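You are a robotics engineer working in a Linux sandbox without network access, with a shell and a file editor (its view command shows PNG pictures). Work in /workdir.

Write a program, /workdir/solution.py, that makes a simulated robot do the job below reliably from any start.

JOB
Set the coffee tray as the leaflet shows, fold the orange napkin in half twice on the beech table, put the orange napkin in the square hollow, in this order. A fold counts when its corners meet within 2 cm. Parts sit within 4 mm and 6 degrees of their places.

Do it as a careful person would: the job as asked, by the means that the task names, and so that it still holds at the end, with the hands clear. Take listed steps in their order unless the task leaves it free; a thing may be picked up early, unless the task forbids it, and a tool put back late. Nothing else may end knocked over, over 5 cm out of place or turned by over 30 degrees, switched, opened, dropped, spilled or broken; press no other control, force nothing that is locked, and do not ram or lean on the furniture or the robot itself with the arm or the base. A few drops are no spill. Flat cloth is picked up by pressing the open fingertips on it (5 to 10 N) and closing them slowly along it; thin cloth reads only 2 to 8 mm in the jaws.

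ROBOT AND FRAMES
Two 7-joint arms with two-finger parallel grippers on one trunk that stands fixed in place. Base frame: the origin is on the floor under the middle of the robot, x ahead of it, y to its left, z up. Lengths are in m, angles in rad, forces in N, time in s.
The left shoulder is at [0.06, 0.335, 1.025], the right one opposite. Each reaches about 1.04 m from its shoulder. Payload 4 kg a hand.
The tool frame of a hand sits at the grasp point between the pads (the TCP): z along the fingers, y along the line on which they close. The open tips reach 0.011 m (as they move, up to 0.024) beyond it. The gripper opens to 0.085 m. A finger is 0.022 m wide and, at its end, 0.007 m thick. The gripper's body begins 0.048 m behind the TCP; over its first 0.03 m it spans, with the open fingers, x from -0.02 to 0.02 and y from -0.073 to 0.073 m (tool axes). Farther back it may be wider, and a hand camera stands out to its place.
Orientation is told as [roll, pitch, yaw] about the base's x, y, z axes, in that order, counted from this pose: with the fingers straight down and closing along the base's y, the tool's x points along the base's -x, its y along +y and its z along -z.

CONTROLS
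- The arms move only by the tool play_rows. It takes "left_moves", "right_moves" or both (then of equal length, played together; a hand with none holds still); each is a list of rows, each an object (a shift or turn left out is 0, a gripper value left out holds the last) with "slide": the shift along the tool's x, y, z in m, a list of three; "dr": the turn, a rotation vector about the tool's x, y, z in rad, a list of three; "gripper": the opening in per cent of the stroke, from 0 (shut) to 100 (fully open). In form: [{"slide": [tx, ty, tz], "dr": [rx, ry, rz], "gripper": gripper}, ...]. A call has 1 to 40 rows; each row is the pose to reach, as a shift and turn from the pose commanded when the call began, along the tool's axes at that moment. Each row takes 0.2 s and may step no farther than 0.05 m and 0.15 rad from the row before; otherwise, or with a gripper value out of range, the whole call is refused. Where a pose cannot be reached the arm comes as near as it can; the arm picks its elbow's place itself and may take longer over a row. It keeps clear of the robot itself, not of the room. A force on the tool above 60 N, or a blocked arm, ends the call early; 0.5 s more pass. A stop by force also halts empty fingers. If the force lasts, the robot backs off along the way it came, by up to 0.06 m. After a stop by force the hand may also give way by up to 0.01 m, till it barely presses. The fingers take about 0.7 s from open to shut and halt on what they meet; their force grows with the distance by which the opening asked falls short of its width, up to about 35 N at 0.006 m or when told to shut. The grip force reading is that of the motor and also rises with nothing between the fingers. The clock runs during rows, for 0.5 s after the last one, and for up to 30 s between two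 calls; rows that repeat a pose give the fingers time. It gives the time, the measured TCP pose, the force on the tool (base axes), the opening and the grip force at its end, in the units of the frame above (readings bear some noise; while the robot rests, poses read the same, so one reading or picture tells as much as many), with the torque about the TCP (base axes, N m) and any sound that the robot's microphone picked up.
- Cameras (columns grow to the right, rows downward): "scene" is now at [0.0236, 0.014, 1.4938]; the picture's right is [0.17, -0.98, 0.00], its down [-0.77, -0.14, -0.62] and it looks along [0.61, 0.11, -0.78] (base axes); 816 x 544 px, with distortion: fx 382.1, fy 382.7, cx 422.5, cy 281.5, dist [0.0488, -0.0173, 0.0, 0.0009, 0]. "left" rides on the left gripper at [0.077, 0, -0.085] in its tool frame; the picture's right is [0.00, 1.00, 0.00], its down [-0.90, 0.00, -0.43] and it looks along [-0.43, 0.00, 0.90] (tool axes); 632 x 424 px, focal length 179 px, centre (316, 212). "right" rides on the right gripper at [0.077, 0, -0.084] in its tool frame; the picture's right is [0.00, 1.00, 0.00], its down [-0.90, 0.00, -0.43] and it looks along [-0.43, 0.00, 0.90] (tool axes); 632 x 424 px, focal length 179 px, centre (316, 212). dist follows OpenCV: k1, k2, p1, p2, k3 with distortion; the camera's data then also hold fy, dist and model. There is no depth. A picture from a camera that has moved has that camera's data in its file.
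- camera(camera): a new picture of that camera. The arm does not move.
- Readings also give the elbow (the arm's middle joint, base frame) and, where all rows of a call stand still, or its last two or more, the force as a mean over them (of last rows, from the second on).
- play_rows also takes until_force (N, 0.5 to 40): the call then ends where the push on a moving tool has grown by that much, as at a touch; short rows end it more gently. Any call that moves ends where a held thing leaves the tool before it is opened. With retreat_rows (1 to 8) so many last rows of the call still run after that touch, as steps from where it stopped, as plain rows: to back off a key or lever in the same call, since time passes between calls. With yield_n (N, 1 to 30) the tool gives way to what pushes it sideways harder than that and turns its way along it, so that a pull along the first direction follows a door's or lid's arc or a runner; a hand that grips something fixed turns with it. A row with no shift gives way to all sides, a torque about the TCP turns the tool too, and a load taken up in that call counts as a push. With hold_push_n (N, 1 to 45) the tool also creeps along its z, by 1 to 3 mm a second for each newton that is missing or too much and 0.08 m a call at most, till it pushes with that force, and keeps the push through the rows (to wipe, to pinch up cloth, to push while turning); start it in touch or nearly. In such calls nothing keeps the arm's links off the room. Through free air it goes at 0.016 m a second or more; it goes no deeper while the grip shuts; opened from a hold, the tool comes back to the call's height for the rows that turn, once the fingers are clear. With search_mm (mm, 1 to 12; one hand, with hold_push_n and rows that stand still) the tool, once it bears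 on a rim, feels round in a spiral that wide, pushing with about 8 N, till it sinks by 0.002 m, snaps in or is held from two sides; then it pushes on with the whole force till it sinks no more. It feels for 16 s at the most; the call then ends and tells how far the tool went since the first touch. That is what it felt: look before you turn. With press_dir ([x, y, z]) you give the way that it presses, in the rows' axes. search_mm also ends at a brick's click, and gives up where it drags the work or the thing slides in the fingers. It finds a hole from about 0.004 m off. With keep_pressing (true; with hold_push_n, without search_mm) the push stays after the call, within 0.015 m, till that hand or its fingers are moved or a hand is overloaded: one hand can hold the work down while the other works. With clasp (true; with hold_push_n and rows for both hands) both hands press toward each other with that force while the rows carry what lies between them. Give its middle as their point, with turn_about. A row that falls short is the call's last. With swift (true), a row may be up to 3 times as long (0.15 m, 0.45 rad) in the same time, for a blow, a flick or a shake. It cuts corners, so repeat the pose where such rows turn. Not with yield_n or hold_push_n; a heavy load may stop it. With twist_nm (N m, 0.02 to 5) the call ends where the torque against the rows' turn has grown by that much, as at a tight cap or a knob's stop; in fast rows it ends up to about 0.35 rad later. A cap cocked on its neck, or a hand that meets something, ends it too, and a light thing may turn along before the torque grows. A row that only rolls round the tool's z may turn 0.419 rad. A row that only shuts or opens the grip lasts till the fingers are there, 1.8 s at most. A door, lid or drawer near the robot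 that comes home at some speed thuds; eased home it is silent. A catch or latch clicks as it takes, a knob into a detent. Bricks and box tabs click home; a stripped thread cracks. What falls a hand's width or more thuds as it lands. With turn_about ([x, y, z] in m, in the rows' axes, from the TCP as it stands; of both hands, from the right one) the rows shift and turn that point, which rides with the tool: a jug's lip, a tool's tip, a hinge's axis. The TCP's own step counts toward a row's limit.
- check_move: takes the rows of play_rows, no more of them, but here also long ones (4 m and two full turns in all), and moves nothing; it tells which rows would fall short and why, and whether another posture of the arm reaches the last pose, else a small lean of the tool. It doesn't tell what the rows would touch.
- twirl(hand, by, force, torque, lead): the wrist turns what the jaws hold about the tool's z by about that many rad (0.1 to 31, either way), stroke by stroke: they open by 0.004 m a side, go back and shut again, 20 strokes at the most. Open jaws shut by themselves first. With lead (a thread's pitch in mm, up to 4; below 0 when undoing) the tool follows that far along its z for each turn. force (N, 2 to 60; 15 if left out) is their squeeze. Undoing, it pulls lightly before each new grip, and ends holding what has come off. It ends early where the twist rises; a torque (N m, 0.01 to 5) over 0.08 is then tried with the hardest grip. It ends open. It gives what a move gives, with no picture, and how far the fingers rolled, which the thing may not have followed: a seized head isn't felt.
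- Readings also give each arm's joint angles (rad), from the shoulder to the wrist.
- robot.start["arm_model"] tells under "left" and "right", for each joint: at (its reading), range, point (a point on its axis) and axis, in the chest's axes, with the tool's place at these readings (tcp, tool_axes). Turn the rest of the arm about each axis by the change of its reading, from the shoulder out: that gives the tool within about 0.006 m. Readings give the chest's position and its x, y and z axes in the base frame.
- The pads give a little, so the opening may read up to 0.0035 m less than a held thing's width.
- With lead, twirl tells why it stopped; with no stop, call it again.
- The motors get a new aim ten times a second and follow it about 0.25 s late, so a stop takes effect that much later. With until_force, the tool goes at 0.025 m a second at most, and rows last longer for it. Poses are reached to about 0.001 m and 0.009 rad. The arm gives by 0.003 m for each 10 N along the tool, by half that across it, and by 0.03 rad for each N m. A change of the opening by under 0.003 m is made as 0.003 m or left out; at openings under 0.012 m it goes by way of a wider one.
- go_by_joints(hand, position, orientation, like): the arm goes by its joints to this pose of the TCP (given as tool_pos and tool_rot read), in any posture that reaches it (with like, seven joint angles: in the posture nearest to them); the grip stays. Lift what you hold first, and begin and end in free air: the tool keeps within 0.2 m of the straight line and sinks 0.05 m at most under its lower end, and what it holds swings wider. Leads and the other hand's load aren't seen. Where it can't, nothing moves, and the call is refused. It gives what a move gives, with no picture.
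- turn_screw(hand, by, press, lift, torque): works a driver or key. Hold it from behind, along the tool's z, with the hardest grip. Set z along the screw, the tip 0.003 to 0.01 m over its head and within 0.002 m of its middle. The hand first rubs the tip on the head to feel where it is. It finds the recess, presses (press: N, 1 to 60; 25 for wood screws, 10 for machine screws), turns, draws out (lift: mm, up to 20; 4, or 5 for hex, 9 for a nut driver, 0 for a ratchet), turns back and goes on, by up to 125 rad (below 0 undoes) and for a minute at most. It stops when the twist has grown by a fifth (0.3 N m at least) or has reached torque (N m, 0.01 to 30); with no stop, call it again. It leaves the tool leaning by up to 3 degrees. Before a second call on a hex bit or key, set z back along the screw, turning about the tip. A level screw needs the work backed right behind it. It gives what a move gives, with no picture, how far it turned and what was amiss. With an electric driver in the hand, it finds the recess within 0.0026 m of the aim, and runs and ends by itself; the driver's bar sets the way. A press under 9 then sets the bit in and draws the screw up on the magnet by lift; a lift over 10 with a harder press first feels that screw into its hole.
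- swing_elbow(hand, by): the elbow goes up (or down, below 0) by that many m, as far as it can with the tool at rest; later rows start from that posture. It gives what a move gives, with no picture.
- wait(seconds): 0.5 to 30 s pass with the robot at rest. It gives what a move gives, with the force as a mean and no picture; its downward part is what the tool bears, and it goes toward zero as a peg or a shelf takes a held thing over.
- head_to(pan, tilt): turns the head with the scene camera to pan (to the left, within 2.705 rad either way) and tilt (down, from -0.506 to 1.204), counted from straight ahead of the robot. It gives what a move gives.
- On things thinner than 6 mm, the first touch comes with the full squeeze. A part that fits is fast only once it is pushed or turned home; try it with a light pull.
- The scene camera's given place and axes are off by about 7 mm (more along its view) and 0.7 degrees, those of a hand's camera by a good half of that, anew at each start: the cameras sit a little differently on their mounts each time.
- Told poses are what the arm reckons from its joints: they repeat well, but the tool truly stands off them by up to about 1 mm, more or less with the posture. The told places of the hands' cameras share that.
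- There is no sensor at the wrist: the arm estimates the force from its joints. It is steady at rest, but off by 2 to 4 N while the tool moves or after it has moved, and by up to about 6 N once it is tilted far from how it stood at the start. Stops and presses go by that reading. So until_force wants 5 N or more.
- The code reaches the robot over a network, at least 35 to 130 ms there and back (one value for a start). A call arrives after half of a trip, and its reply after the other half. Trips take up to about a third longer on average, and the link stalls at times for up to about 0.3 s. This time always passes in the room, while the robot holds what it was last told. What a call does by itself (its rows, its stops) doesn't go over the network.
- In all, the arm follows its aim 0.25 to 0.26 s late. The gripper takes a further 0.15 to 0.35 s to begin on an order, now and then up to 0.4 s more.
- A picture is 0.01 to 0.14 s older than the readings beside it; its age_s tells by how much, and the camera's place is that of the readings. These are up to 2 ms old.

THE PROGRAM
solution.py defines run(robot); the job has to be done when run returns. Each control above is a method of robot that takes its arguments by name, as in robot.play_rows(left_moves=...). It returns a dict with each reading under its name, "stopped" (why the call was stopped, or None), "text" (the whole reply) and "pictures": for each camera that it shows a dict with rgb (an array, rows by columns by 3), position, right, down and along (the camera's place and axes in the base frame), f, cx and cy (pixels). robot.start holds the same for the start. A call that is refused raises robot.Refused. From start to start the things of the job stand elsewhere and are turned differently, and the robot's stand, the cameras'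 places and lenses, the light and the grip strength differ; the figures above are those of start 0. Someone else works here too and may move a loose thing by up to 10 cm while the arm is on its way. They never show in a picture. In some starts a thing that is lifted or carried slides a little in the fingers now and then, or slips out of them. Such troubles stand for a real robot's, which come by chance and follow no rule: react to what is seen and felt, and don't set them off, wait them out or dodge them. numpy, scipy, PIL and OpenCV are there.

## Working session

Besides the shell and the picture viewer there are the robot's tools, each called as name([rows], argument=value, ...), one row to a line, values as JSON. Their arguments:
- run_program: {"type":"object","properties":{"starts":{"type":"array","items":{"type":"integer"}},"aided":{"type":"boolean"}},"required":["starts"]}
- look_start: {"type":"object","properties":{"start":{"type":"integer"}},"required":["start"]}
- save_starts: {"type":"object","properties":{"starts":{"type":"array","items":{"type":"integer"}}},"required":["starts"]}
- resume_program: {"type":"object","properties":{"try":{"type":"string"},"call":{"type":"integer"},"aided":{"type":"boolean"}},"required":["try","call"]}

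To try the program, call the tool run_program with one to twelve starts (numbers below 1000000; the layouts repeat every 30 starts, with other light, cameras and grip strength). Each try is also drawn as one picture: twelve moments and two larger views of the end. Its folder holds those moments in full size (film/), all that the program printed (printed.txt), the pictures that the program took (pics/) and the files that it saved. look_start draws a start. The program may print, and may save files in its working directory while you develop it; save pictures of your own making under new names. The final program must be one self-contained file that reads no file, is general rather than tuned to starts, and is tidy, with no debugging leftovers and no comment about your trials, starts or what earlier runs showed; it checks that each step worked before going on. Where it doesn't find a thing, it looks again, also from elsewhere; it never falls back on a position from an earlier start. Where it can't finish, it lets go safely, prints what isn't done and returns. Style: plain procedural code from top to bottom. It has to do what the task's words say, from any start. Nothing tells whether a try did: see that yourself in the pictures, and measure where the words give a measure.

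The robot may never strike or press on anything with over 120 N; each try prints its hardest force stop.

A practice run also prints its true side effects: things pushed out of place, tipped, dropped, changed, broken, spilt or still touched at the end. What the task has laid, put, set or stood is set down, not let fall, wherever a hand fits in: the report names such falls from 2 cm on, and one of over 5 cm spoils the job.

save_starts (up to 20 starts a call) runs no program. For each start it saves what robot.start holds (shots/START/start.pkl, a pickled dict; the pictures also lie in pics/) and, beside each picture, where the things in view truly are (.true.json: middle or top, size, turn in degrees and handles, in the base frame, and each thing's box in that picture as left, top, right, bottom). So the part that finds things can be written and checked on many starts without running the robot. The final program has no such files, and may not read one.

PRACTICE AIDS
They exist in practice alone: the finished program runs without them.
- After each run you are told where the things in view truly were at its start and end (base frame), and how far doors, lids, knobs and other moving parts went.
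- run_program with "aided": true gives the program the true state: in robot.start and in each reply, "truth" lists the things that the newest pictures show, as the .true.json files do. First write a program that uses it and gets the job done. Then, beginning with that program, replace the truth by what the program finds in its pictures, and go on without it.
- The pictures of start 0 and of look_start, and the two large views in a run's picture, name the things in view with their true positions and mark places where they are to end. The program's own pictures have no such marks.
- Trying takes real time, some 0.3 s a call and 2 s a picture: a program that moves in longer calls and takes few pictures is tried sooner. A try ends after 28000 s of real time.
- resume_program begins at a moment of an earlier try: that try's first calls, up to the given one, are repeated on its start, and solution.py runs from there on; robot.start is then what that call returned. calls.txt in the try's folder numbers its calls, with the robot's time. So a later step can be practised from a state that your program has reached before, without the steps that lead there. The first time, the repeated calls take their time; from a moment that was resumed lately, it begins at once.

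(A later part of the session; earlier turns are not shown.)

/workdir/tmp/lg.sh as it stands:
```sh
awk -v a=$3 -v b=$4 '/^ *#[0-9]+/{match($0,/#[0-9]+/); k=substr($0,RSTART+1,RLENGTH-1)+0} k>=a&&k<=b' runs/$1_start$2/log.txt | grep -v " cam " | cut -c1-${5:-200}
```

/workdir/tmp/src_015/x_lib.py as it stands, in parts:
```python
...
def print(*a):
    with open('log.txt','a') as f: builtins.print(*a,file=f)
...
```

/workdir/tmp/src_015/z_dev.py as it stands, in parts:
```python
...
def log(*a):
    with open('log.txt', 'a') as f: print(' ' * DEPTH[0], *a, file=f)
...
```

```bash
cd /workdir; cat src/a_core.py; cat src/z_dev.py; cat src/w_run.py
```

```text
"""Set the coffee tray, fold the napkin in half twice and put it in the square hollow.

Once the table is found, all places are given in its frame: x runs from its front
edge to the back, y to the left and z up from its top.
"""
import itertools

import cv2
import numpy as np
from scipy.ndimage import map_coordinates, maximum_filter
from scipy.optimize import least_squares
from scipy.spatial import cKDTree
from scipy.spatial.transform import Rotation

HANDS = ("left", "right")
OTHER = {"left": "right", "right": "left"}
SIDE = {"left": 1.0, "right": -1.0}
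UP = np.array([0.0, 0.0, 1.0])
STROKE = 0.085
WRIST_TO_TCP = 0.3095
WRIST_REACH = 0.72
CAMERA_IN_TOOL = np.array([0.077, 0.0, -0.085])

# What is known in this run: the robot, its last readings, the frame, the cameras' mounts, the things.
world = {}


# ---------------------------------------------------------------- geometry

def unit(vector):
    return vector / np.maximum(np.linalg.norm(vector, axis=-1, keepdims=True), 1e-9)


def turn(vector):
    return Rotation.from_rotvec(vector).as_matrix()


def wrap(angle):
    return (angle + np.pi) % (2 * np.pi) - np.pi


def direction(angle):
    return np.array([np.cos(angle), np.sin(angle), 0.0])


def at_height(point, z):
    return np.array([point[0], point[1], z])


def grid(*ranges):
    return np.stack(np.meshgrid(*ranges, indexing="ij"), -1)


def tool_axes(heading, tilt, lean=None):
    """Tool axes with the camera toward heading and the fingers tilted toward lean (or heading)."""
    lean = heading if lean is None else lean
    return turn(tilt * direction(lean - np.pi / 2)) @ turn(heading * UP) @ np.diag([1.0, -1.0, -1.0])


def tip_length(opening):
    """How far the fingertips reach beyond the TCP; they swing forward as they close."""
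    return 0.0243 - 0.057 + np.sqrt(0.057 ** 2 - (opening / 2 - 0.006) ** 2)


def gripper_boxes(opening):
    """The gripper as boxes (low corner, high corner) in the tool frame."""
    half, tip = opening / 2, tip_length(opening)
    boxes = [((-0.011, half, tip - 0.009), (0.011, half + 0.0075, tip)),
             ((-0.011, half, tip - 0.038), (0.011, half + 0.012, tip - 0.009)),
             ((-0.016, half, tip - 0.055), (0.016, half + 0.031, tip - 0.038))]
    for a, b in ((0.0, 0.33), (0.33, 0.67), (0.67, 1.0)):
        inner = min(half + (0.008 - half) * t for t in (a, b))
        outer = max(half + 0.033 + (0.036 - half) * t for t in (a, b))
        boxes.append(((-0.02, inner, tip - 0.055 - 0.04 * b), (0.02, outer, tip - 0.055 - 0.04 * a)))
    boxes += [((low[0], -high[1], low[2]), (high[0], -low[1], high[2])) for low, high in boxes]
    boxes += [((-0.015, -0.025, -0.095), (0.015, 0.025, -0.046)),
              ((-0.02, -0.07, -0.098), (0.02, 0.07, -0.07)),
              ((-0.04, -0.04, -0.26), (0.04, 0.04, -0.093)),
              ((-0.057, -0.019, -0.12), (-0.03, 0.019, -0.077)),
              ((0.06, -0.018, -0.12), (0.101, 0.018, -0.079)),
              ((0.03, -0.048, -0.165), (0.085, 0.048, -0.133))]
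    return np.array(boxes)


# ---------------------------------------------------------------- moving

def to_frame(point):
    return world["axes"].T @ (np.asarray(point, float) - world["origin"])


def shoulder(hand):
    return to_frame([0.06, 0.335 * SIDE[hand], 1.025])


def bearing(hand, point):
    offset = point - shoulder(hand)
    return np.arctan2(offset[1], offset[0])


def pose(hand):
    now = world["now"]
    axes = Rotation.from_euler("xyz", now[hand + "_tool_rot"]).as_matrix() @ np.diag([-1.0, 1.0, -1.0])
    return to_frame(now[hand + "_tool_pos"]), world["axes"].T @ axes


def width(hand):
    return world["now"][hand + "_width"]


def reaches(hand, position, axes):
    return 0.29 < np.linalg.norm(position - WRIST_TO_TCP * axes[:, 2] - shoulder(hand)) < WRIST_REACH


def within_reach(hand, position, axes):
    """The axes, leaned away from the shoulder or toward it by as little as brings the position in reach."""
    hinge = direction(bearing(hand, position) - np.pi / 2)
    leaned = (turn(angle * hinge) @ axes for angle in sorted(np.arange(-30, 31) * 0.03, key=abs))
    return next((choice for choice in leaned if reaches(hand, position, choice)), axes)


def winding(hand):
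    """About how far the wrist has turned the camera to the left from the far side of the hand."""
    return -SIDE[hand] * world["now"][hand + "_joint angles"][6]


def pose_numbers(hand, position, axes, wound=0.0):
    """A pose as position, lean and spin; the spin is counted the way that the wrist can turn."""
    side = np.cross(-UP, axes[:, 2])
    lean = unit(side) * np.arctan2(np.linalg.norm(side), -axes[2, 2])
    level = turn(-lean) @ axes[:, 0]
    middle = bearing(hand, position) + wound
    return np.r_[position, lean, middle + wrap(np.arctan2(level[1], level[0]) - middle)]


def numbers_pose(numbers):
    return numbers[:3], turn(numbers[3:6]) @ tool_axes(numbers[6], 0.0)


def play(rows, **options):
    moves = {hand + "_moves": rows[hand] for hand in rows}
    world["now"] = world["robot"].play_rows(**moves, **options)
    return world["now"]["stopped"]


def move(paths, speed=0.22, opening=None, **options):
    """Lead hands together through their lists of (position, axes). Tells why it stopped, if it did."""
    poses = {hand: [pose(hand)] for hand in paths}
    last = {hand: pose_numbers(hand, *pose(hand), winding(hand)) for hand in paths}
    for goals in zip(*paths.values()):
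        ends = {hand: pose_numbers(hand, *goal) for hand, goal in zip(paths, goals)}
        legs = [ends[hand] - last[hand] for hand in paths]
        count = max(max(np.linalg.norm(leg[:3]) / (0.2 * speed), (np.linalg.norm(leg[3:6]) + abs(leg[6])) / 0.14)
                    for leg in legs)
        for hand in paths:
            poses[hand] += [numbers_pose(step) for step in np.linspace(last[hand], ends[hand], int(count) + 2)[1:]]
        last = ends
    jaws = {} if opening is None else {"gripper": min(100.0, 100 * opening / STROKE)}
    for first in range(0, len(poses[hand]) - 1, 40):
        rows = {}
        for hand in paths:
            start, frame = poses[hand][first]
            rows[hand] = [{"slide": (frame.T @ (p - start)).tolist(),
                           "dr": Rotation.from_matrix(frame.T @ axes).as_rotvec().tolist(), **jaws}
                          for p, axes in poses[hand][first + 1:first + 41]]
        if play(rows, **options):
            break
    return world["now"]["stopped"]


def shift(hands, offset, **options):
    return move({hand: [(pose(hand)[0] + offset, pose(hand)[1])] for hand in hands}, **options)


def grip(hands, openings, **options):
    rows = [{"gripper": float(np.clip(100 * opening / STROKE, 0, 100))} for opening in openings]
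    return play({hand: rows for hand in hands}, **options)


def view_pose(hand, target, distance, heading=None, tilt=0.1):
    """A pose in reach from which the hand's camera sees the target clear of the fingers."""
    lean = bearing(hand, target)
    for change in sorted(np.arange(-12, 24) * 0.05, key=abs):
        axes = tool_axes(lean if heading is None else heading, tilt + change, lean)
        position = target - axes @ (CAMERA_IN_TOOL + distance * np.array([-0.15, 0.0, 0.99]))
        if reaches(hand, position, axes):
            break
    return position, axes


# ---------------------------------------------------------------- pictures

def make_view(camera, picture):
    """A picture with its camera's data as told, in the present frame."""
    u, _, vt = np.linalg.svd(np.column_stack([picture[key] for key in ("right", "down", "along")]))
    view = {"camera": camera, "rgb": picture["rgb"],
            "position": to_frame(picture["position"]), "axes": world["axes"].T @ u @ vt,
            "focal": np.array([picture["f"], picture.get("fy", picture["f"])]),
            "centre": np.array([picture["cx"], picture["cy"]]) - 0.5, "dist": picture.get("dist")}
    if camera in HANDS:
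        view["tool"], view["opening"] = pose(camera), width(camera)
    return view


def remounted(view, mount):
    return {**view, "position": view["position"] + view["axes"] @ mount[:3], "axes": view["axes"] @ turn(mount[3:])}


def project(view, points):
    local = (points - view["position"]) @ view["axes"]
    flat = local[..., :2] / np.maximum(local[..., 2:], 0.004)
    if view["dist"] is not None:
        k1, k2, p1, p2, k3 = view["dist"]
        x, y = flat[..., 0], flat[..., 1]
        r2 = np.minimum(x * x + y * y, 2.5)
        radial = 1 + r2 * (k1 + r2 * (k2 + r2 * k3))
        flat = np.stack([x * radial + 2 * p1 * x * y + p2 * (r2 + 2 * x * x),
                         y * radial + 2 * p2 * x * y + p1 * (r2 + 2 * y * y)], -1)
    return flat * view["focal"] + view["centre"]


def sample(image, pixels):
    """Values of an image at (column, row) places; zero outside it."""
    if image.ndim == 3:
        return np.stack([sample(image[..., i], pixels) for i in range(image.shape[2])], -1)
    return map_coordinates(image, [pixels[..., 1], pixels[..., 0]], np.float32, order=1)


def prepared(view):
    """Add the tints, the colour gradients and the mask of what the hand itself doesn't hide."""
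    free = np.ones(view["rgb"].shape[:2], np.uint8)
    if "tool" in view:
        position, axes = view["tool"]
        for box in gripper_boxes(view["opening"])[:-4]:
            pixels = project(view, position + grid(*box.T).reshape(-1, 3) @ axes.T)
            cv2.fillConvexPoly(free, cv2.convexHull(pixels.round().astype(np.int32)), 0)
    smooth = cv2.GaussianBlur(view["rgb"].astype(np.float32), (0, 0), 0.8).transpose(2, 0, 1)
    red, green, blue = np.log(smooth + 8)
    tint = np.dstack([red - green, green - blue, np.maximum(np.maximum(red, green), blue)])
    red, green, blue = smooth
    colour = np.dstack([(red + green + blue) / 3, 2 * (red - green), 1.5 * (green - blue)])
    level = cv2.GaussianBlur(colour[..., 0], (0, 0), 8)[..., None] + 40
    dx, dy = (cv2.Sobel(colour, -1, *order, scale=0.125) / level for order in ((1, 0), (0, 1)))
    return {**view, "tint": tint, "dx": dx, "dy": dy, "free": cv2.erode(free, np.ones((3, 3), np.uint8))}


def snapshot(camera):
    world["now"] = world["robot"].wait(seconds=0.5)
    return make_view(camera, world["robot"].camera(camera=camera)["pictures"][camera])


def look(camera):
    return prepared(remounted(snapshot(camera), world["mount"][camera]))


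def image_normals(view, points, tangents):
    pixels = project(view, points)
    along = unit(project(view, points + 0.0005 * tangents) - pixels)
    return pixels, along[..., ::-1] * [1, -1]


def edge_strength(view, pixels, normals):
    """How much more the colour changes across than along the outline at these places."""
    dx, dy = sample(view["dx"], pixels), sample(view["dy"], pixels)
    across = np.linalg.norm(dx * normals[..., :1] + dy * normals[..., 1:], axis=-1)
    along = np.linalg.norm(dy * normals[..., :1] - dx * normals[..., 1:], axis=-1)
    return np.maximum(across - 1.5 * along, 0) * (sample(view["free"], pixels) > 0.99)


def outline_score(view, points, tangents):
    """From 0 to 1: how well outlines (the last axis but one runs along each) lie on edges."""
    pixels, normals = image_normals(view, points, tangents)
    strength = edge_strength(view, pixels, normals)
    seen = np.maximum(sample(view["free"], pixels).sum(-1), 0.4 * points.shape[-2])
    return (strength / (strength + 0.03)).sum(-1) / seen


def nearest_edges(view, points, tangents, span):
    """For each outline point: the nearby edge's pixel, its normal, and whether there is one."""
    pixels, normals = image_normals(view, points, tangents)
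    steps = np.arange(-span, span + 0.1, 0.25)
    strength = edge_strength(view, pixels[:, None] + steps[:, None] * normals[:, None], normals[:, None])
    strength = cv2.GaussianBlur(strength, (7, 1), 1.5, borderType=cv2.BORDER_REPLICATE)
    peaks = strength * (strength >= maximum_filter(strength, (1, 3)))
    peaks[:, [0, -1]] = 0
    best = (peaks / (peaks + 0.05) * np.exp(-0.5 * (steps / span) ** 2)).argmax(1)
    return pixels + steps[best, None] * normals, normals, peaks[np.arange(len(best)), best] > 0.012


def fit_outline(views, outline, place, freedom, spans=(3, 2, 1.5)):
    """Settle a body's outline on the edges of the views.

    outline(eye) gives points and tangents in the body's frame, place is (position, axes), and each
    row of freedom is a way (shift, turn) in which it may move, as large as is to be expected.
    Returns the place and the share of the visible outline that lies on edges.
    """
    def moved(amounts):
        step = amounts @ freedom
        return place[0] + step[:3], turn(step[3:]) @ place[1]

    def misses(amounts):
        position, axes = moved(amounts)
        gaps = [((project(view, position + points @ axes.T) - edges) * normals).sum(1)
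                for view, points, edges, normals in matches]
        return np.concatenate(gaps + [0.5 * amounts])

    amounts = np.zeros(len(freedom))
    for span in spans:
        position, axes = moved(amounts)
        matches, seen = [], 0
        for view in views:
            points, tangents = outline(axes.T @ (view["position"] - position))
            edges, normals, found = nearest_edges(view, position + points @ axes.T, tangents @ axes.T, span)
            matches.append((view, points[found], edges[found], normals[found]))
            seen += max(sample(view["free"], project(view, position + points @ axes.T)).sum(), 0.3 * len(points))
        amounts = least_squares(misses, amounts, loss="cauchy", f_scale=span / 3).x
    return moved(amounts), (np.abs(misses(amounts)[:-len(amounts)]) < 1.0).sum() / seen


# ---------------------------------------------------------------- the hand cameras' mounts

def matched_rays(views):
    """Features seen in two of the views: the views' numbers and both rays in camera axes."""
    sift = cv2.SIFT_create(2500, contrastThreshold=0.015, enable_precise_upscale=True)
    features = []
    for view in views:
        keys, marks = sift.detectAndCompute(cv2.cvtColor(view["rgb"], cv2.COLOR_RGB2GRAY), prepared(view)["free"])
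        flat = (np.array([key.pt for key in keys]) - view["centre"]) / view["focal"]
        features.append((np.c_[flat, np.ones(len(flat))], np.sqrt(marks / marks.sum(1, keepdims=True))))
    pairs = []
    for i, j in itertools.combinations(range(len(views)), 2):
        for best, second in cv2.BFMatcher().knnMatch(features[i][1], features[j][1], k=2):
            if best.distance < 0.8 * second.distance:
                pairs.append((i, j, features[i][0][best.queryIdx], features[j][0][best.trainIdx]))
    return [np.array(column) for column in zip(*pairs)]


def pad_edges(view):
    """The two edges of each open pad that stand out against the room, with the way off the pad."""
    position, axes = view["tool"]
    tip, edges = tip_length(view["opening"]), []
    for y in np.array([-1, 1]) * (view["opening"] / 2 + 0.0003):
        edges += [((x, y, tip), (1, 0, 0), (0, 0, 1)) for x in np.linspace(-0.008, 0.009, 14)]
        edges += [((-0.011, y, tip - z), (0, 0, 1), (-1, 0, 0)) for z in np.linspace(0.004, 0.032, 14)]
    points, tangents, outward = np.array(edges, float).transpose(1, 0, 2) @ axes.T
    return position + points, tangents, outward


def find_mount(views):
    """How a camera truly sits on its hand, from features of the room and from its own fingers."""
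    first, second, rays_a, rays_b = matched_rays(views)
    places, frames = (np.array([view[key] for view in views]) for key in ("position", "axes"))
    blend = {**views[-1], "rgb": np.mean([view["rgb"] for view in views], 0)}
    points, tangents, outward = pad_edges(blend)

    def ray_gaps(mount):
        axes, eyes = frames @ turn(mount[3:]), places + frames @ mount[:3]
        a, b = np.einsum("nij,nj->ni", axes[first], rays_a), np.einsum("nij,nj->ni", axes[second], rays_b)
        plane_a, plane_b = np.cross(eyes[second] - eyes[first], a), np.cross(eyes[second] - eyes[first], b)
        slopes = np.c_[np.einsum("nji,nj->ni", axes[second], plane_a)[:, :2],
                       np.einsum("nji,nj->ni", axes[first], plane_b)[:, :2]]
        return blend["focal"][0] * (plane_a * b).sum(1) / np.maximum(np.linalg.norm(slopes, axis=1), 1e-9)

    def all_gaps(mount):
        pads = ((project(remounted(blend, mount), points) - edges) * normals).sum(1)[found]
        return np.r_[ray_gaps(mount)[good], np.tile(pads, 4)]

    mount = np.zeros(6)
    for limit in (10, 3):
        good = np.abs(ray_gaps(mount)) < limit
        mount = least_squares(lambda m: np.r_[ray_gaps(m)[good], m / 0.01], mount,
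                              loss="cauchy", f_scale=limit / 3, x_scale=0.01).x
    near, far = np.arange(-0.003, 0.0031, 0.0005), np.arange(-0.012, 0.0121, 0.0005)
    offsets = grid(near, near, far).reshape(-1, 1, 3) @ blend["tool"][1].T
    grey, view = np.log(blend["rgb"].mean(2) + 20), remounted(blend, mount)
    outside, inside = (sample(grey, project(view, points + offsets + step * outward)) for step in (0.0015, -0.0015))
    mount[:3] -= blend["axes"].T @ offsets[np.minimum(outside - inside, 0.6).sum(1).argmax(), 0]
    blend = {**prepared(blend), "free": np.ones(grey.shape)}
    for limit in (3, 1.5):
        good = np.abs(ray_gaps(mount)) < limit
        edges, normals, found = nearest_edges(remounted(blend, mount), points, tangents, limit)
        mount = least_squares(all_gaps, mount, loss="cauchy", f_scale=limit / 3, x_scale=0.01).x
    return mount, good.sum() > 80 and found.mean() > 0.7


# ---- practice only
import pickle, time, functools, traceback
np.set_printoptions(suppress=True, linewidth=250, precision=4)
REC = []; TRUTH = {}; DEPTH = [0]; T0 = time.time(); NPIC = [0]
NAMES={'holder':'copper cup holder','cup':'porcelain cup','dome':'copper dome','tumbler':'teal tumbler','dish':'brass sweet dish','sweet':'pink sweet','lid':'brass dish lid','tray':'walnut coffee tray','blue tray':'blue cup tray'}
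def log(*a):
    with open('log.txt', 'a') as f: print(' ' * DEPTH[0], *a, file=f)
def brief(x):
    if isinstance(x, np.ndarray):
        if x.shape == (3, 3): return 'R(h%.2f t%.2f)' % (np.arctan2(x[1, 0], x[0, 0]), np.arccos(min(1, abs(x[2, 2]))))
        return str(x.round(4).tolist()) if x.size <= 12 else f'<{x.shape}>'
    if isinstance(x, dict): return '<view>' if 'rgb' in x else '{' + ', '.join(f'{k}:{brief(v)}' for k, v in x.items()) + '}'
    if isinstance(x, (list, tuple)): return '(' + ', '.join(brief(v) for v in x[:8]) + ')'
    if isinstance(x, (float, np.floating)): return '%.4f' % x
    return str(x)
class Spy:
    def __init__(s, r): s.r = r; s.start = r.start; s.Refused = r.Refused; s.keep('start', {}, r.start)
    def keep(s, n, kw, out):
        o = dict(out); o['pictures'] = {c: {**p, 'rgb': cv2.imencode('.png', p['rgb'])[1]} for c, p in (out.get('pictures') or {}).items()}
        REC.append(1)
        with open('rec.pkl', 'ab') as f: pickle.dump((n, kw, o), f)
        for t in out.get('truth') or []:
            old = TRUTH.get(t['name']); TRUTH[t['name']] = t
            if t['name'] in NAMES.values() and 'origin' in world and (old is None or np.abs(np.subtract(old['centre'], t['centre'])).max() > 0.0005 or old['tilt'] != t['tilt']):
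                log('   TRUE', t['name'], to_frame(t['centre'])[:2], 'foot %.3f' % (t['foot_top_z'][0] - 0.74), 'tilt', t['tilt'], 'yaw', t['yaw'])
            if 'napkin' in t['name'] and 'origin' in world and (old is None or np.abs(np.subtract(old['own_corners'], t['own_corners'])).max() > 0.002):
                log('   TRUE napkin', [(to_frame(c) * 1000).round().astype(int).tolist() for c in t['own_corners']], t.get('lies_open'), 'top %.3f' % (t['top_z'] - 0.74), {k: v for k, v in t.items() if k not in ('name','centre','corners','top_z','own_corners','lies_open','box')})
    def __getattr__(s, n):
        def call(**kw):
            out = getattr(s.r, n)(**kw)
            if n == 'camera': log(f'#{len(REC)} cam', kw['camera'])
            elif n != 'wait' and 'clock' in out:
                hs = [h for h in HANDS if h + '_moves' in kw]; old = world['now']; world['now'] = out; txt = []
                for h in hs:
                    p, A = pose(h); world['now'] = old; p0, A0 = pose(h); world['now'] = out
                    miss = np.linalg.norm(p0 + A0 @ kw[h + '_moves'][-1].get('slide', [0, 0, 0]) - p)
                    txt.append(f"{h[0].upper()}{len(kw[h + '_moves'])} {(p * 1000).round(1).tolist()} {brief(A)} F{np.round(out[h + '_ft_force']).astype(int).tolist()} w{out[h + '_width'] * 1000:.1f}" + (f' MISS{miss * 1000:.0f}' if miss > 0.004 else ''))
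                world['now'] = old
                extra = [l for l in out['text'].split('\n') if not l.startswith(('left_', 'right_', 'chest', 'head', 'clock')) and l.strip() and 'joints allow' not in l]
                log(f"#{len(REC)} t{out['clock']:.0f}/{time.time() - T0:.0f}", n if n != 'play_rows' else '', *txt, ' '.join(extra)[:260])
            s.keep(n, kw, out)
            return out
        return call
def traced(f):
    @functools.wraps(f)
    def g(*a, **k):
        quiet = f.__name__.startswith(('find_', 'see_', 'plan_', 'relay', 'has_'))
        if not quiet: log('>', f.__name__, brief(a), brief(k) if k else '')
        world.pop('score', None); DEPTH[0] += 1
        if not quiet:
            with open('worlds.pkl', 'ab') as fh: pickle.dump((len(REC), f.__name__, {k: v for k, v in world.items() if k not in ('robot', 'now')}), fh)
        out = f(*a, **k); DEPTH[0] -= 1
        name = next((x for x in a if isinstance(x, str) and x in NAMES), None)
        log('<', f.__name__, name or '', brief(out), brief(world.pop('score', '')), brief(world[name]) if name in world and quiet else '')
        return out
    return g
for _n in 'find_table find_mount take_stock find_tray find_part set_part plan_carry relay_spot pick put_in_seat see_tray see_seat lower see_seated find_fallen search_for plan_righting has_slid'.split() + globals().get('TRACE', []):
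    if _n in globals(): globals()[_n] = traced(globals()[_n])
import os
SIG = {(0.5321, 0.5318, 0.4581, -0.0395): 0, (0.4877, 0.4111, 0.3763, -0.0158): 1, (0.557, 0.4305, 0.4473, -0.1064): 2, (0.454, -0.07, 0.4972, -0.5646): 3, (0.4483, 0.4238, 0.5316, -0.1119): 4, (0.3026, 0.7392, 0.4592, -0.0259): 5, (0.5453, 0.4393, 0.536, -0.0886): 6, (0.4837, 0.3988, 0.3735, -0.0432): 7, (0.4726, 0.3909, 0.4577, -0.0445): 8, (0.4383, 0.4483, 0.5377, -0.0792): 9, (0.4758, 0.5836, 0.3759, -0.0078): 10, (0.436, 0.5259, 0.3764, 0.0143): 11, (0.4613, 0.4244, 0.376, 0.0011): 12, (0.4925, 0.3036, 0.5251, -0.1391): 13, (0.4586, 0.4407, 0.4561, -0.0567): 14, (0.4638, 0.4221, 0.376, -0.0069): 15, (0.4807, 0.533, 0.4547, -0.0653): 16, (0.4822, 0.4008, 0.3738, -0.0413): 17, (0.5636, 0.4211, 0.4557, -0.0604): 18, (0.541, 0.4205, 0.445, -0.1151): 19, (0.316, 0.7266, 0.4545, -0.0708): 20, (0.5723, 0.4314, 0.3749, -0.0295): 21, (0.456, 0.2956, 0.4529, -0.0807): 22, (0.4974, 0.4645, 0.4567, -0.0538): 23, (0.4939, 0.4715, 0.4508, -0.0891): 24, (0.3042, 0.7347, 0.4524, -0.0825): 25, (0.4972, 0.5655, 0.3755, 0.0183): 26, (0.5086, 0.3667, 0.3749, -0.0309): 27, (0.5183, 0.4683, 0.3761, -0.0107): 28, (0.4942, 0.4519, 0.3751, -0.0297): 29}
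def layout(robot): return SIG[min(SIG, key=lambda k: np.abs(np.subtract(k, list(robot.start['left_tool_pos'][:2]) + list(robot.start['right_tool_pos'][:2]))).sum())]
_run = run
def run(robot):
    log(os.getcwd(), layout(robot))
    try: _run(Spy(robot))
    except Exception: log(traceback.format_exc()); print(traceback.format_exc()[-600:])
    print('real', round(time.time() - T0), 'clock', world['now']['clock'])


def run(robot):
    world.clear()
    world.update(robot=robot, now=robot.start, axes=LEVEL, origin=TABLE_HEIGHT * UP, set={}, heap=np.zeros((0, 3)))
    survey()
    for name in SECTIONS:
        if not set_part(name):
            print("Not done:", name)
            return
```

```bash
cd /workdir; cat tmp/strip.py tmp/strip2.py tmp/raw.py tmp/steps.py; sh tmp/lg.sh 017 12 158 175 260
```

```text
exec(open('/workdir/tmp/dev.py').read())
def top(V,res,z=0.003,x0=-0.04,x1=0.42,y0=-0.23,y1=0.27):
    P=grid(np.arange(x1,x0,-res),np.arange(y1,y0,-res),[z])[:,:,0]; im=0;W=1e-6
    for v in V:
        px=project(v,P); w=(unit(v['position']-P)[...,2]**12*sample(v['free'],px))[...,None]; im=im+w*sample(v['rgb'],px); W=W+w
    return np.clip(im/W,0,255).astype(np.uint8)[...,::-1].copy(),lambda p:(int(round((y1-p[1])/res)),int(round((x1-p[0])/res)))
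def groups(run,first=29):
    G=[]
    for k in cams(run):
        if k<first or run[0][k][1]['camera']=='scene': continue
        if G and k-G[-1][-1]==2: G[-1].append(k)
        else: G.append([k])
    return G
def tile(run,g,nxt,res,tag,line=True,**kw):
    restore(run,max(g[-1],40)); V=[view_at(run,k) for k in g]; im,px=top(V,res,**kw)
    if line:
        for p in napkin_outline(V)[::3]: cv2.circle(im,px(p),0,(0,255,0))
    t=truth_at(run,g[-1]).get('orange napkin')
    for i,c in enumerate(t['own_corners'] if t else []): cv2.circle(im,px(to_frame(c)),3,[(255,0,0),(255,255,255)][i%2],1)
    for k in range(g[-1],nxt):
        n,kw,o=run[0][k]
        if 'hold_push_n' in kw:
            for h in HANDS:
                if h+'_moves' in kw:
                    world['now']=o; p,A=pose(h); p=p+0.024*A[:,2]
                    cv2.line(im,px(p-0.02*A[:,1]),px(p+0.02*A[:,1]),(0,0,0),1); cv2.putText(im,'%.1f'%(run[0][min(k+1,len(run[0])-1)][2].get(h+'_width',0)*1000),px(p+[0.02,-0.015,0]),0,0.35,(255,255,0))
    cv2.putText(im,f'{tag}#{g[0]}',(2,10),0,0.38,(0,0,0)); return im
if __name__=='__main__':
    n=int(sys.argv[2]); res=0.5*n/1700; T=[]
    for s in sys.argv[3:]:
        s,*sel=s.split(':'); run=load_run(f'{sys.argv[1]}_start{s}'); G=groups(run)
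        for i,g in enumerate(G):
            if sel and not int(sel[0])<=g[0]<=int(sel[-1]): continue
            T.append(tile(run,g,G[i+1][0] if i+1<len(G) else len(run[0]),res,s,n>6))
    sheet(T,n,'/workdir/tmp/a.jpg')
exec(open('/workdir/tmp/strip.py').read().split("if __name__")[0])
n=int(sys.argv[2]); res=0.42*n/1700; T=[]
for s in sys.argv[3:]:
    s,*sel=s.split(':'); run=load_run(f'{sys.argv[1]}_start{s}'); G=groups(run)
    for i,g in enumerate(G):
        nxt=G[i+1][0] if i+1<len(G) else len(run[0])
        if sel and not int(sel[0])<=g[0]<=int(sel[-1]): continue
        if any('hold_push_n' in run[0][k][1] for k in range(g[-1],nxt)): T.append(tile(run,g,nxt,res,s,False,x0=-0.01,x1=0.39,y0=-0.19,y1=0.23))
sheet(T,n,'/workdir/tmp/a.jpg')
exec(open('/workdir/tmp/dev.py').read())
T=[]
for s in sys.argv[3:]:
    s,*ks=s.split(':'); run=load_run(f'{sys.argv[1]}_start{s}')
    for k in ks:
        k=min(cams(run),key=lambda j:abs(j-int(k))); r=run[0][k]; im=cv2.resize(cv2.imdecode(r[2]['pictures'][r[1]['camera']]['rgb'],1)[...,::-1],(632,424)); cv2.putText(im,f"{s}#{k} {r[1]['camera']}",(3,14),0,0.5,(255,255,255)); T.append(im)
sheet(T,int(sys.argv[2]),'/workdir/tmp/a.jpg')
import sys,re,ast,numpy as np
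for s in sys.argv[2:]:
    L=open(f'/workdir/runs/{sys.argv[1]}_start{s}/log.txt').read().split('\n'); on=False; call=''
    for l in L:
        if re.match(r' *#\d+ t',l): call=l.strip()
        if 'TRUE napkin' in l:
            c=np.array(ast.literal_eval(l[l.index('[['):l.index(']]')+2]))
            if on:
                d=c[order]; m=re.findall(r'(\[[-\d., ]+\]) R\([^)]*\) F\[[^\]]*\] w([\d.]+)',call)[-1]
                print('  ',call.split()[0],np.round(ast.literal_eval(m[0])).astype(int),'w'+m[1],'|',d[0],d[1]-d[0],d[2]-d[3],d[3]-d[0],l.split('top')[1][:6])
        if '> fold_once' in l:
            near=np.argsort(c[:,0]); tr,tl=sorted(near[:2],key=lambda i:c[i,1]); br,bl=sorted(near[2:],key=lambda i:c[i,1]); order=[bl,tl,tr,br]; on=True; print('==',s)
        if 'RESULT put' in l or 'failed' in l: on=False
 RESULT fold1 [56, 156, 2] [-6, 3, 7] [3, 9, 1] [-2, -297, -1] max 300 top 13 (0.012, 0.024, 0.0, 0.04)
 > fold_again (<(574, 3)>) 
  > pinch ({right:([0.121, 0.0079, 0.0292], R(h-0.01 t0.30))}) 
   #159 t265/1010  L17 [11.8, 355.9, 260.0] R(h-0.00 t0.20) F[0, 1, -1] w40.0 
   #160 t270/1016  R21 [120.9, 8.5, 99.7] R(h-0.01 t0.30) F[2, -1, -1] w40.0 
   #161 t271/1020  R3 [120.9, 8.7, 30.1] R(h-0.01 t0.30) F[1, -1, -1] w40.0 
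   #162 t275/1034  R8 [125.0, 8.9, 27.6] R(h-0.01 t0.30) F[1, 0, 6] w1.6 MISS5 
      TRUE napkin [[56, 145, 6], [60, -115, 2], [57, -127, 1], [60, 152, 2]] 0.45 top 0.021 {}
   #163 t276/1042  R6 [123.2, 7.7, 38.5] R(h-0.01 t0.30) F[2, 0, -1] w1.6 MISS7 
      TRUE napkin [[57, 146, 7], [61, -119, 2], [58, -131, 1], [62, 152, 2]] 0.46 top 0.027 {}
  < pinch  True  
  #164 t282/1077  R27 [133.9, -70.5, 57.0] R(h0.00 t0.31) F[1, -1, -1] w1.6 
     TRUE napkin [[95, 74, 2], [115, 45, 3], [114, 55, 1], [176, 115, 1]] 0.28 top 0.045 {}
  #165 t284/1086  R5 [132.6, -106.4, 32.4] R(h-0.00 t0.30) F[2, 1, -1] w1.6 
     TRUE napkin [[88, 38, 3], [117, 23, 2], [117, 42, 1], [180, 84, 1]] 0.29 top 0.028 {}
  #166 t286/1092  R2 [132.4, -106.5, 32.1] R(h-0.00 t0.30) F[2, 1, -1] w29.6 
     TRUE napkin [[89, 41, 1], [117, 25, 1], [117, 42, 1], [180, 86, 1]] 0.29 top 0.027 {}
  #167 t287/1096  R4 [110.9, -106.6, 97.8] R(h-0.00 t0.30) F[-1, 1, -1] w29.6 
 < fold_again  True  
 #168 t291/1101  L18 [148.9, 206.6, 216.4] R(h-1.57 t0.35) F[0, 0, -1] w40.0 R18 [151.7, -189.7, 217.3] R(h1.57 t0.35) F[2, 1, -2] w39.6 
 RESULT fold2 [180, 86, 1] [-91, -46, 0] [0, -17, 0] [-63, -44, 0] max 101 top 28 True 0.0 0.0 0.0
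 > put_napkin (<(394, 3)>) 
  #173 t297/1109  L17 [12.8, 356.0, 259.4] R(h-0.00 t0.21) F[2, -1, -1] w40.0 
  #174 t302/1114  R19 [131.6, -106.1, 31.5] R(h-0.00 t0.30) F[3, 0, 0] w54.8 
  #175 t304/1127  R5 [131.6, -106.2, 32.1] R(h-0.00 t0.30) F[1, 1, -1] w2.0 
     TRUE napkin [[88, 33, 2], [117, 19, 1], [116, 38, 1], [178, 81, 1]] 0.29 top 0.026 {}
  RESULT regrasp 0.0016 0.002
```

```bash
cd /workdir; python3 tmp/steps.py 017 12 15 22 16 2 | cut -c1-200; python3 tmp/strip.py 017 6 12:150:172 15:105:126 22:108:128 16:130:154 2:130:150 13:265:290
```

```text
== 12
   #149 [ 214 -117   27] w2.0 | [300 157   4] [-204   15    5] [-207   16   -2] [  -4 -294   -1]  0.022
   #150 [ 213 -119   37] w2.0 | [300 156   4] [-205   15    4] [-208   18   -2] [  -6 -294   -1]  0.028
   #151 [ 180 -125   34] w2.0 | [ 57 157   1] [-6  3  7] [-1 13  1] [  -5 -298    0]  0.023
   #153 [ 219 -125   94] w40.0 | [ 56 156   2] [-6  3  7] [3 9 1] [  -2 -297   -1]  0.013
   #162 [125   9  28] w1.6 | [ 60 152   2] [-4 -7  4] [ 3 12  1] [  -3 -279   -1]  0.021
   #163 [123   8  38] w1.6 | [ 62 152   2] [-5 -6  5] [ 3 12  1] [  -4 -283   -1]  0.027
   #164 [134 -70  57] w1.6 | [176 115   1] [-81 -41   1] [  1 -10   2] [-62 -60   0]  0.045
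   #165 [ 133 -106   32] w1.6 | [180  84   1] [-92 -46   2] [  0 -19   1] [-63 -42   0]  0.028
   #166 [ 132 -106   32] w29.6 | [180  86   1] [-91 -45   0] [  0 -17   0] [-63 -44   0]  0.027
   #175 [ 132 -106   32] w2.0 | [178  81   1] [-90 -48   1] [  1 -19   0] [-62 -43   0]  0.026
   #176 [ 145 -357   44] w2.0 | [ 204 -158    6] [-98 -40  15] [-10 -15  16] [-52 -38  -5]  0.037
== 15
   #103 [ 198 -135   27] w2.1 | [237 118  24] [-177   23  -23] [-179  -22  -23] [  18 -250    0]  0.025
   #104 [ 196 -136   37] w1.5 | [233 118  25] [-176   20  -24] [-177  -20  -23] [  19 -252   -1]  0.029
   #105 [ 180 -131   34] w1.5 | [ 59 136   1] [-9  8  0] [-12   8   0] [  14 -291    0]  0.022
   #107 [ 220 -131   95] w39.5 | [ 60 136   1] [-6  9  0] [-9  6  0] [  13 -291    0]  0.017
   #116 [111  -4  27] w1.5 | [ 57 134   2] [-27 -21  -1] [-8  7  0] [   9 -268   -1]  0.022
   #117 [109  -4  39] w1.5 | [ 57 135   2] [-29 -23  -1] [-8  7  0] [   9 -271   -1]  0.029
   #118 [133 -79  56] w1.5 | [175 136   1] [-122 -110    0] [-126   17    0] [  26 -127    0]  0.045
   #119 [ 133 -128   35] w1.5 | [188 109   2] [-135 -108   -1] [-131   -2    0] [  17 -102   -1]  0.036
   #130 [158 -42  28] w2.9 | [198 105   1] [-140  -96    0] [-128    2    1] [  6 -97   0]  0.043
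   #131 [155 -42  40] w2.5 | [199 106   1] [-144  -93    0] [-130    3    0] [  5 -98   0]  0.037
   #132 [ 145 -356   42] w2.5 | [ 222 -202   19] [-146  -49   -9] [-97   2   3] [-27  40 -18]  0.046
   #133 [ 146 -356   42] w23.6 | [ 222 -201   20] [-148  -49  -10] [-97   1   3] [-27  40 -19]  0.033
== 22
   #104 [ 189 -120   27] w1.9 | [276 154  14] [-201    5  -13] [-183  -16   -1] [ -34 -273  -12]  0.021
   #105 [ 187 -121   38] w1.9 | [275 153  15] [-200    6  -14] [-183  -15   -1] [ -35 -272  -13]  0.027
   #106 [ 180 -122   34] w1.9 | [ 50 160   1] [ 2 -7  4] [-8 -2  0] [   8 -297    0]  0.023
   #108 [ 220 -122   95] w40.0 | [ 50 159   1] [ 2 -7  3] [-3 -6  0] [   7 -295    0]  0.010
   #117 [108   9  27] w3.2 | [ 44 139   1] [ 3 -6  3] [-4 -3  0] [   7 -256    0]  0.033
   #119 [132 -81  53] w2.9 | [74 58  1] [ 3 -5  3] [  0 -15   0] [ 3 -1  0]  0.048
   #120 [ 134 -105   33] w2.9 | [74 25  1] [ 3 -6  3] [ -1 -11   0] [3 0 0]  0.030
   #131 [ 146 -349   43] w2.4 | [  77 -207   15] [ 4 -7  3] [-10  -6  -6] [4 1 0]  0.041
== 22
   #349 [ 192 -116   26] w1.9 | [312 165   7] [-251  -19   -6] [-255  -15   -7] [   9 -287    1]  0.017
   #350 [ 189 -116   38] w1.9 | [310 164   8] [-249  -18   -7] [-256  -14   -7] [   8 -285    0]  0.029
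   #351 [ 180 -118   34] w1.9 | [ 57 162   1] [ -1 -13   3] [ 1 -2  4] [  -7 -290    0]  0.024
   #353 [ 220 -118   95] w40.0 | [ 58 162   1] [  0 -13   5] [ 1 -3  4] [  -8 -289    0]  0.016
   #362 [104  12  27] w2.4 | [ 73 147   1] [  0 -17   3] [ 2 -3  4] [ -24 -255    0]  0.042
   #363 [102  11  40] w2.4 | [ 75 146   1] [ -1 -17   2] [ 1 -2  4] [ -25 -255    0]  0.052
   #364 [132 -70  56] w2.4 | [82 49  5] [ 7 -7  3] [-10 -21   0] [ 8 -3 -1]  0.065
   #365 [ 133 -118   36] w2.4 | [85 25  5] [ 7 -9  3] [ -9 -17  -3] [ 7 -1  0]  0.042
   #376 [148 -97  28] w3.6 | [81 25  3] [  5 -16   6] [ -8 -17  -3] [ 7 -1  1]  0.037
   #377 [146 -96  40] w3.2 | [81 29  4] [  4 -17   5] [ -9 -17  -4] [ 7 -1  1]  0.049
   #378 [ 147 -350   44] w3.2 | [  66 -226   13] [  5 -19   2] [ -5  -5 -10] [13 12  6]  0.045
== 16
   #130 [ 194 -113   26] w1.9 | [253 162   9] [-190   -5   -8] [-175  -16   -3] [ -12 -281   -5]  0.021
   #131 [ 192 -114   39] w1.9 | [253 161   9] [-190   -5   -8] [-174  -13   -4] [ -15 -282   -4]  0.029
   #132 [ 180 -114   34] w1.9 | [ 58 167   3] [-8 -9 -1] [-4 -2  1] [  -5 -297   -2]  0.023
   #134 [ 221 -114   94] w40.0 | [ 59 167   3] [-5 -8  0] [-4 -2  1] [  -6 -296   -2]  0.014
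   #143 [121  20  27] w2.4 | [ 71 160   4] [ -7 -17  -1] [-4  0  1] [ -12 -271   -3]  0.036
   #144 [120  19  38] w1.9 | [ 73 159   4] [ -7 -17  -1] [-3 -1  1] [ -15 -271   -3]  0.047
   #145 [132 -63  56] w1.9 | [114  84   7] [-19 -19  -6] [-27 -19   0] [  3 -10  -6]  0.061
   #146 [ 134 -109   36] w1.9 | [114  58   7] [-20 -20  -5] [-27 -17   0] [ 4 -4 -6]  0.037
   #157 [135 -79  27] w4.3 | [119  62   6] [-20 -23  -4] [-27 -17   0] [ 5 -3 -5]  0.034
   #158 [132 -79  39] w0.8 | [123  65   7] [-22 -23  -5] [-28 -16   0] [ 5 -3 -6]  0.033
   #161 [134 -79  27] w1.9 | [121  64   7] [-23 -28   0] [-28 -16   0] [ 9  0 -6]  0.038
   #162 [132 -78  39] w1.6 | [125  69   8] [-27 -30  -6] [-30 -15   0] [10  0 -7]  0.036
   #163 [ 145 -353   44] w1.6 | [  92 -191   27] [-10 -52 -16] [-25 -27  -5] [  7   5 -12]  0.042
== 16
   #279 [ 179 -104   27] w1.9 | [275 162  25] [-211   15  -24] [-205   13    3] [ -19 -291  -20]  0.027
   #280 [ 178 -106   40] w1.9 | [272 163  25] [-209   13  -24] [-204   13    3] [ -17 -291  -20]  0.030
   #281 [ 179 -111   34] w1.9 | [ 57 167   1] [-3 -2  0] [-1  8 11] [  -5 -298    0]  0.026
   #282 [ 180 -111   34] w40.0 | [ 57 166   1] [-4 -2  0] [-2  8 11] [  -3 -297    0]  0.026
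   #283 [ 219 -111   94] w40.0 | [ 63 169   1] [ 0 -1  1] [-2  8 11] [ -10 -298    0]  0.027
   #292 [125  22  26] w1.9 | [ 64 168   1] [-30 -47   0] [-2 13  9] [  -5 -283    0]  0.045
   #293 [122  21  37] w1.9 | [ 64 168   1] [-33 -48   0] [-3 14  9] [  -4 -286    0]  0.049
   #294 [133 -73  54] w1.9 | [175 125   1] [-77 -85   1] [-92  15   0] [ 13 -86   0]  0.054
   #295 [133 -99  34] w1.9 | [165  97   1] [-70 -97   1] [-104    3    0] [ 29 -73   0]  0.034
   #305 [ 133 -100   34] w1.6 | [164  96   1] [-69 -95   1] [-104    1    0] [ 30 -72   0]  0.033
   #310 [124 -85  27] w4.8 | [163  96   1] [-68 -95   0] [-104   -1    0] [ 31 -72   0]  0.035
   #312 [ 147 -352   44] w1.9 | [ 174 -140    1] [ -67 -114    9] [-105  -21    8] [ 37 -58   0]  0.044
== 2
   #127 [ 220 -138   27] w2.0 | [277 119  24] [-191   19  -23] [-213  -15  -39] [  33 -261   16]  0.040
   #128 [ 219 -139   41] w2.0 | [275 119  25] [-195   16  -24] [-213  -19  -39] [  32 -260   15]  0.040
   #129 [ 181 -138   34] w2.0 | [ 52 125   1] [-4  9  0] [-16   9   0] [  22 -294    0]  0.022
   #131 [ 220 -138   94] w40.0 | [ 54 125   1] [-1  9  0] [-10   7   0] [  20 -293    0]  0.018
   #140 [111 -11  28] w2.0 | [ 54 113   1] [-2  5  0] [-11  11   0] [  17 -263    0]  0.041
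   #141 [110 -14  38] w2.0 | [ 55 113   1] [-1  4  0] [-13  11   0] [  19 -269    0]  0.039
   #142 [133 -96  53] w2.0 | [196 125   3] [-121  -88   -2] [-23  37   2] [-107 -142   -2]  0.044
   #143 [ 133 -121   35] w2.0 | [204  85   3] [-122  -81   -2] [-19  39   2] [-113 -135   -2]  0.033
   #158 [ 121 -107   28] w3.2 | [205  84   3] [-127  -83   -2] [-21  36   5] [-113 -135   -3]  0.032
   #159 [ 119 -108   40] w3.2 | [205  84   3] [-127  -82   -2] [-20  36   2] [-114 -134   -2]  0.033
   #160 [ 144 -355   42] w2.8 | [200 -96   4] [-153 -182   15] [ -28 -107   13] [-116  -72    1]  0.042
   #161 [ 144 -355   42] w24.0 | [200 -96   4] [-153 -182   16] [ -28 -107   10] [-116  -72    4]  0.042
```

View /workdir/tmp/a.jpg

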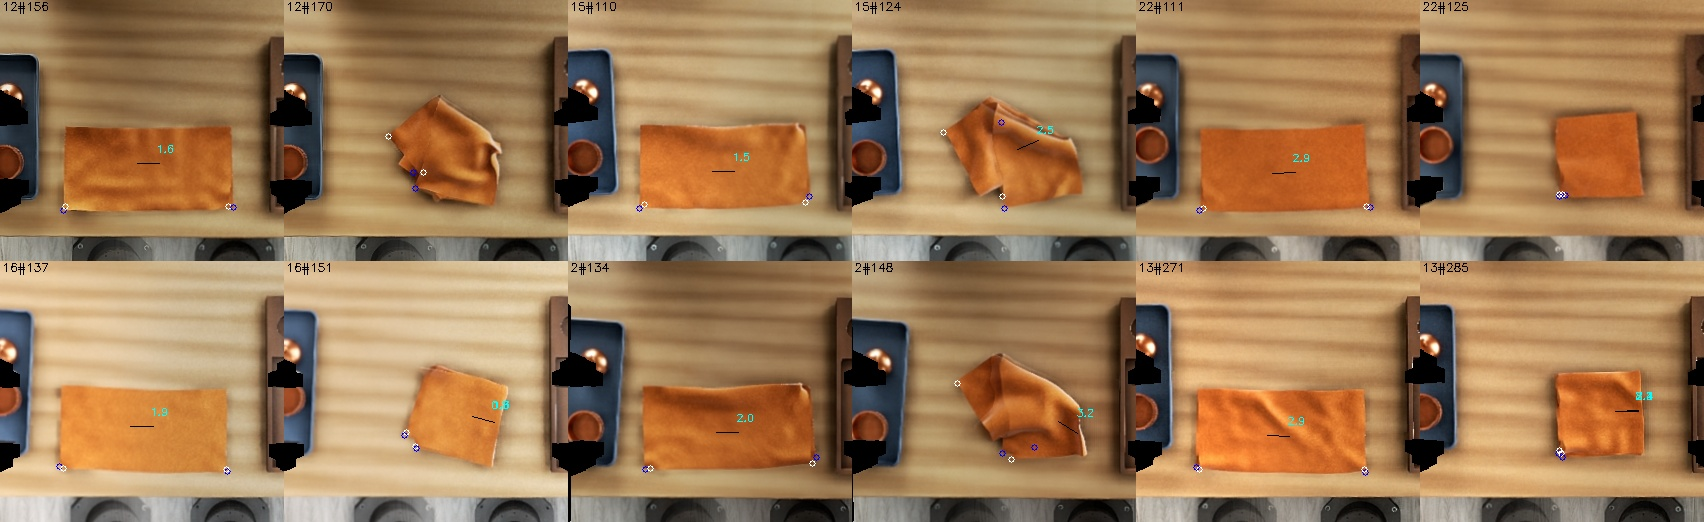

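```bash
cd /workdir; cat > tmp/t30.py <<'E'
import sys,re,ast,glob,numpy as np
for d in sorted(sum((glob.glob(f'/workdir/runs/{b}_start*') for b in sys.argv[1:]),[])):
    try: L=open(d+'/log.txt').read().split('\n')
    except Exception: continue
    on=False; c=None; order=None
    for i,l in enumerate(L):
        if 'TRUE napkin' in l: c=np.array(ast.literal_eval(l[l.index('[['):l.index(']]')+2]))
        if '> fold_once' in l:
            near=np.argsort(c[:,0]); tr,tl=sorted(near[:2],key=lambda i:c[i,1]); br,bl=sorted(near[2:],key=lambda i:c[i,1]); order=[bl,tl,tr,br]
        if '> fold_again' in l and order: on=True; c0=c[order]; ws=[]; spot=''
        if on and '> pinch' in l: spot=re.findall(r't([\d.]+)\)',l)
        if on and re.match(r' *#\d+ t',l): ws.append('/'.join(re.findall(r' w([\d.]+)',l)))
        if on and '< pinch' in l:
            e=c[order]-c0; txt=f"{d[14:]} tilt{spot} w{ws[-2:]} top in L{-e[1,1]} R{e[2,1]} | bottom L{-e[0,1]} R{e[3,1]}"
        if on and 'RESULT fold2' in l: print(txt,'=>',l[l.index('max'):]); on=False
E
python3 tmp/t30.py 014 015 016 017; grep -n "def pinch(" -A22 tmp/d_016.py; grep -n "def fold_again" -A28 tmp/d_016.py; ls runs | tail -5; ls runs/017_start12
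```

```text
91:def pinch(spots, headings, tilts, opening=PINCH_OPENING, creep=0.0):
92-    """Press the open fingertips on the cloth, shut them slowly and lift a little. Gives the hands that hold cloth."""
93-    poses = {}
94-    for hand, spot in spots.items():
95-        found = pinch_pose(hand, at_height(spot, ground_height(spot)), headings[hand], tilts[hand], opening, poses.values())
96-        if found:
97-            poses[hand] = found
98-    if not poses:
99-        return []
100-    if len(poses) == 1:
101-        make_room(*next((hand, spots[hand]) for hand in poses))
102-    move({hand: [(pose(hand)[0], axes), (position + 0.07 * UP, axes), (position + 0.07 * UP, axes), (position, axes)]
103-          for hand, (position, axes) in poses.items()}, speed=0.15, opening=opening)
104-    play({hand: [{"gripper": 100 * share * opening / STROKE, "slide": [0, creep * (1 - share) * opening / 2, 0]}
105-                 for share in ((1, 1, 1, 0.8, 0.6, 0.4, 0.2, 0) if not creep else (1, 1, *np.linspace(1, 0, 13)))] for hand in poses}, hold_push_n=7)
106-    shift(poses, 0.025 * UP, speed=0.08)
107-    return holding()
108-
109-
110-def release(hands, sweep=np.zeros(3)):
111-    grip(hands, [PINCH_OPENING / 2, PINCH_OPENING])
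112-    move({hand: [(pose(hand)[0] + sweep + z * UP, pose(hand)[1]) for z in (0.0, 0.06)] for hand in hands}, 0.1)
113-
241:def fold_again(outline):
242-    """Lift the folded napkin by its middle once more, and lay it down toward the right."""
243-    corners = corners_of(outline)[0]
244-    middle, along = corners.mean(0), unit(corners[2:].mean(0) - corners[:2].mean(0))
245-    ahead = np.cross(along, UP)
246-    if V["two"]:
247-        reach = np.linalg.norm(corners[1:3].mean(0) - middle) - 0.018
248-        spots, tilts = {"left": middle + reach * ahead, "right": middle - reach * ahead}, {"left": 0.0, "right": 0.7}
249-    else:
250-        spots, tilts = {"right": middle + V["off"] * ahead}, {"right": 0.3}
251-    hands = pinch(spots, dict.fromkeys(HANDS, heading_of(ahead)), tilts, V["op2"])
252-    if len(hands) < len(spots):
253-        return False
254-    way = [(0.0, 0.135), (0.09, 0.135), (0.09, 0.135), (0.09, 0.135), (0.03, 0.085), (-0.04, 0.02), (-0.06, -0.013)]
255-    move({hand: [(pose(hand)[0] + y * along + z * UP, within_reach(hand, pose(hand)[0] + y * along + z * UP, pose(hand)[1])) for y, z in way] for hand in hands}, 0.1)
256-    held = holding() == hands
257-    release(hands, -V["sweep"] * along)
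258-    if V["two"]:
259-        move({hand: [(pose(hand)[0] + 0.17 * SIDE[hand] * LEFTWARD + 0.08 * UP, pose(hand)[1])] for hand in hands})
260-    return held
261-
262-
263-def put_napkin(outline):
264-    """Take the napkin by its folded right edge and draw it over the rim into the square hollow."""
265-    corners = corners_of(outline)[0]
266-    right, left = corners[:2].mean(0), corners[2:].mean(0)
267-    along, hand = unit(right - left), "right"
268-    if not pinch({hand: right - V["depth3"] * along}, {hand: heading_of(along) + np.pi / 2}, {hand: 0.3}, V["op3"], V["creep"]):
269-        return False
017_start2
017_start22
017_start26
017_start4
017_start5
calls.txt
film
film.png
log.txt
pics
printed.txt
rec.pkl
solution.py
worlds.pklTraceback (most recent call last):
  File "/workdir/tmp/t30.py", line 15, in <module>
    if on and 'RESULT fold2' in l: print(txt,'=>',l[l.index('max'):]); on=False
                                                    ~~~~~~~^^^^^^^
ValueError: substring not found
```

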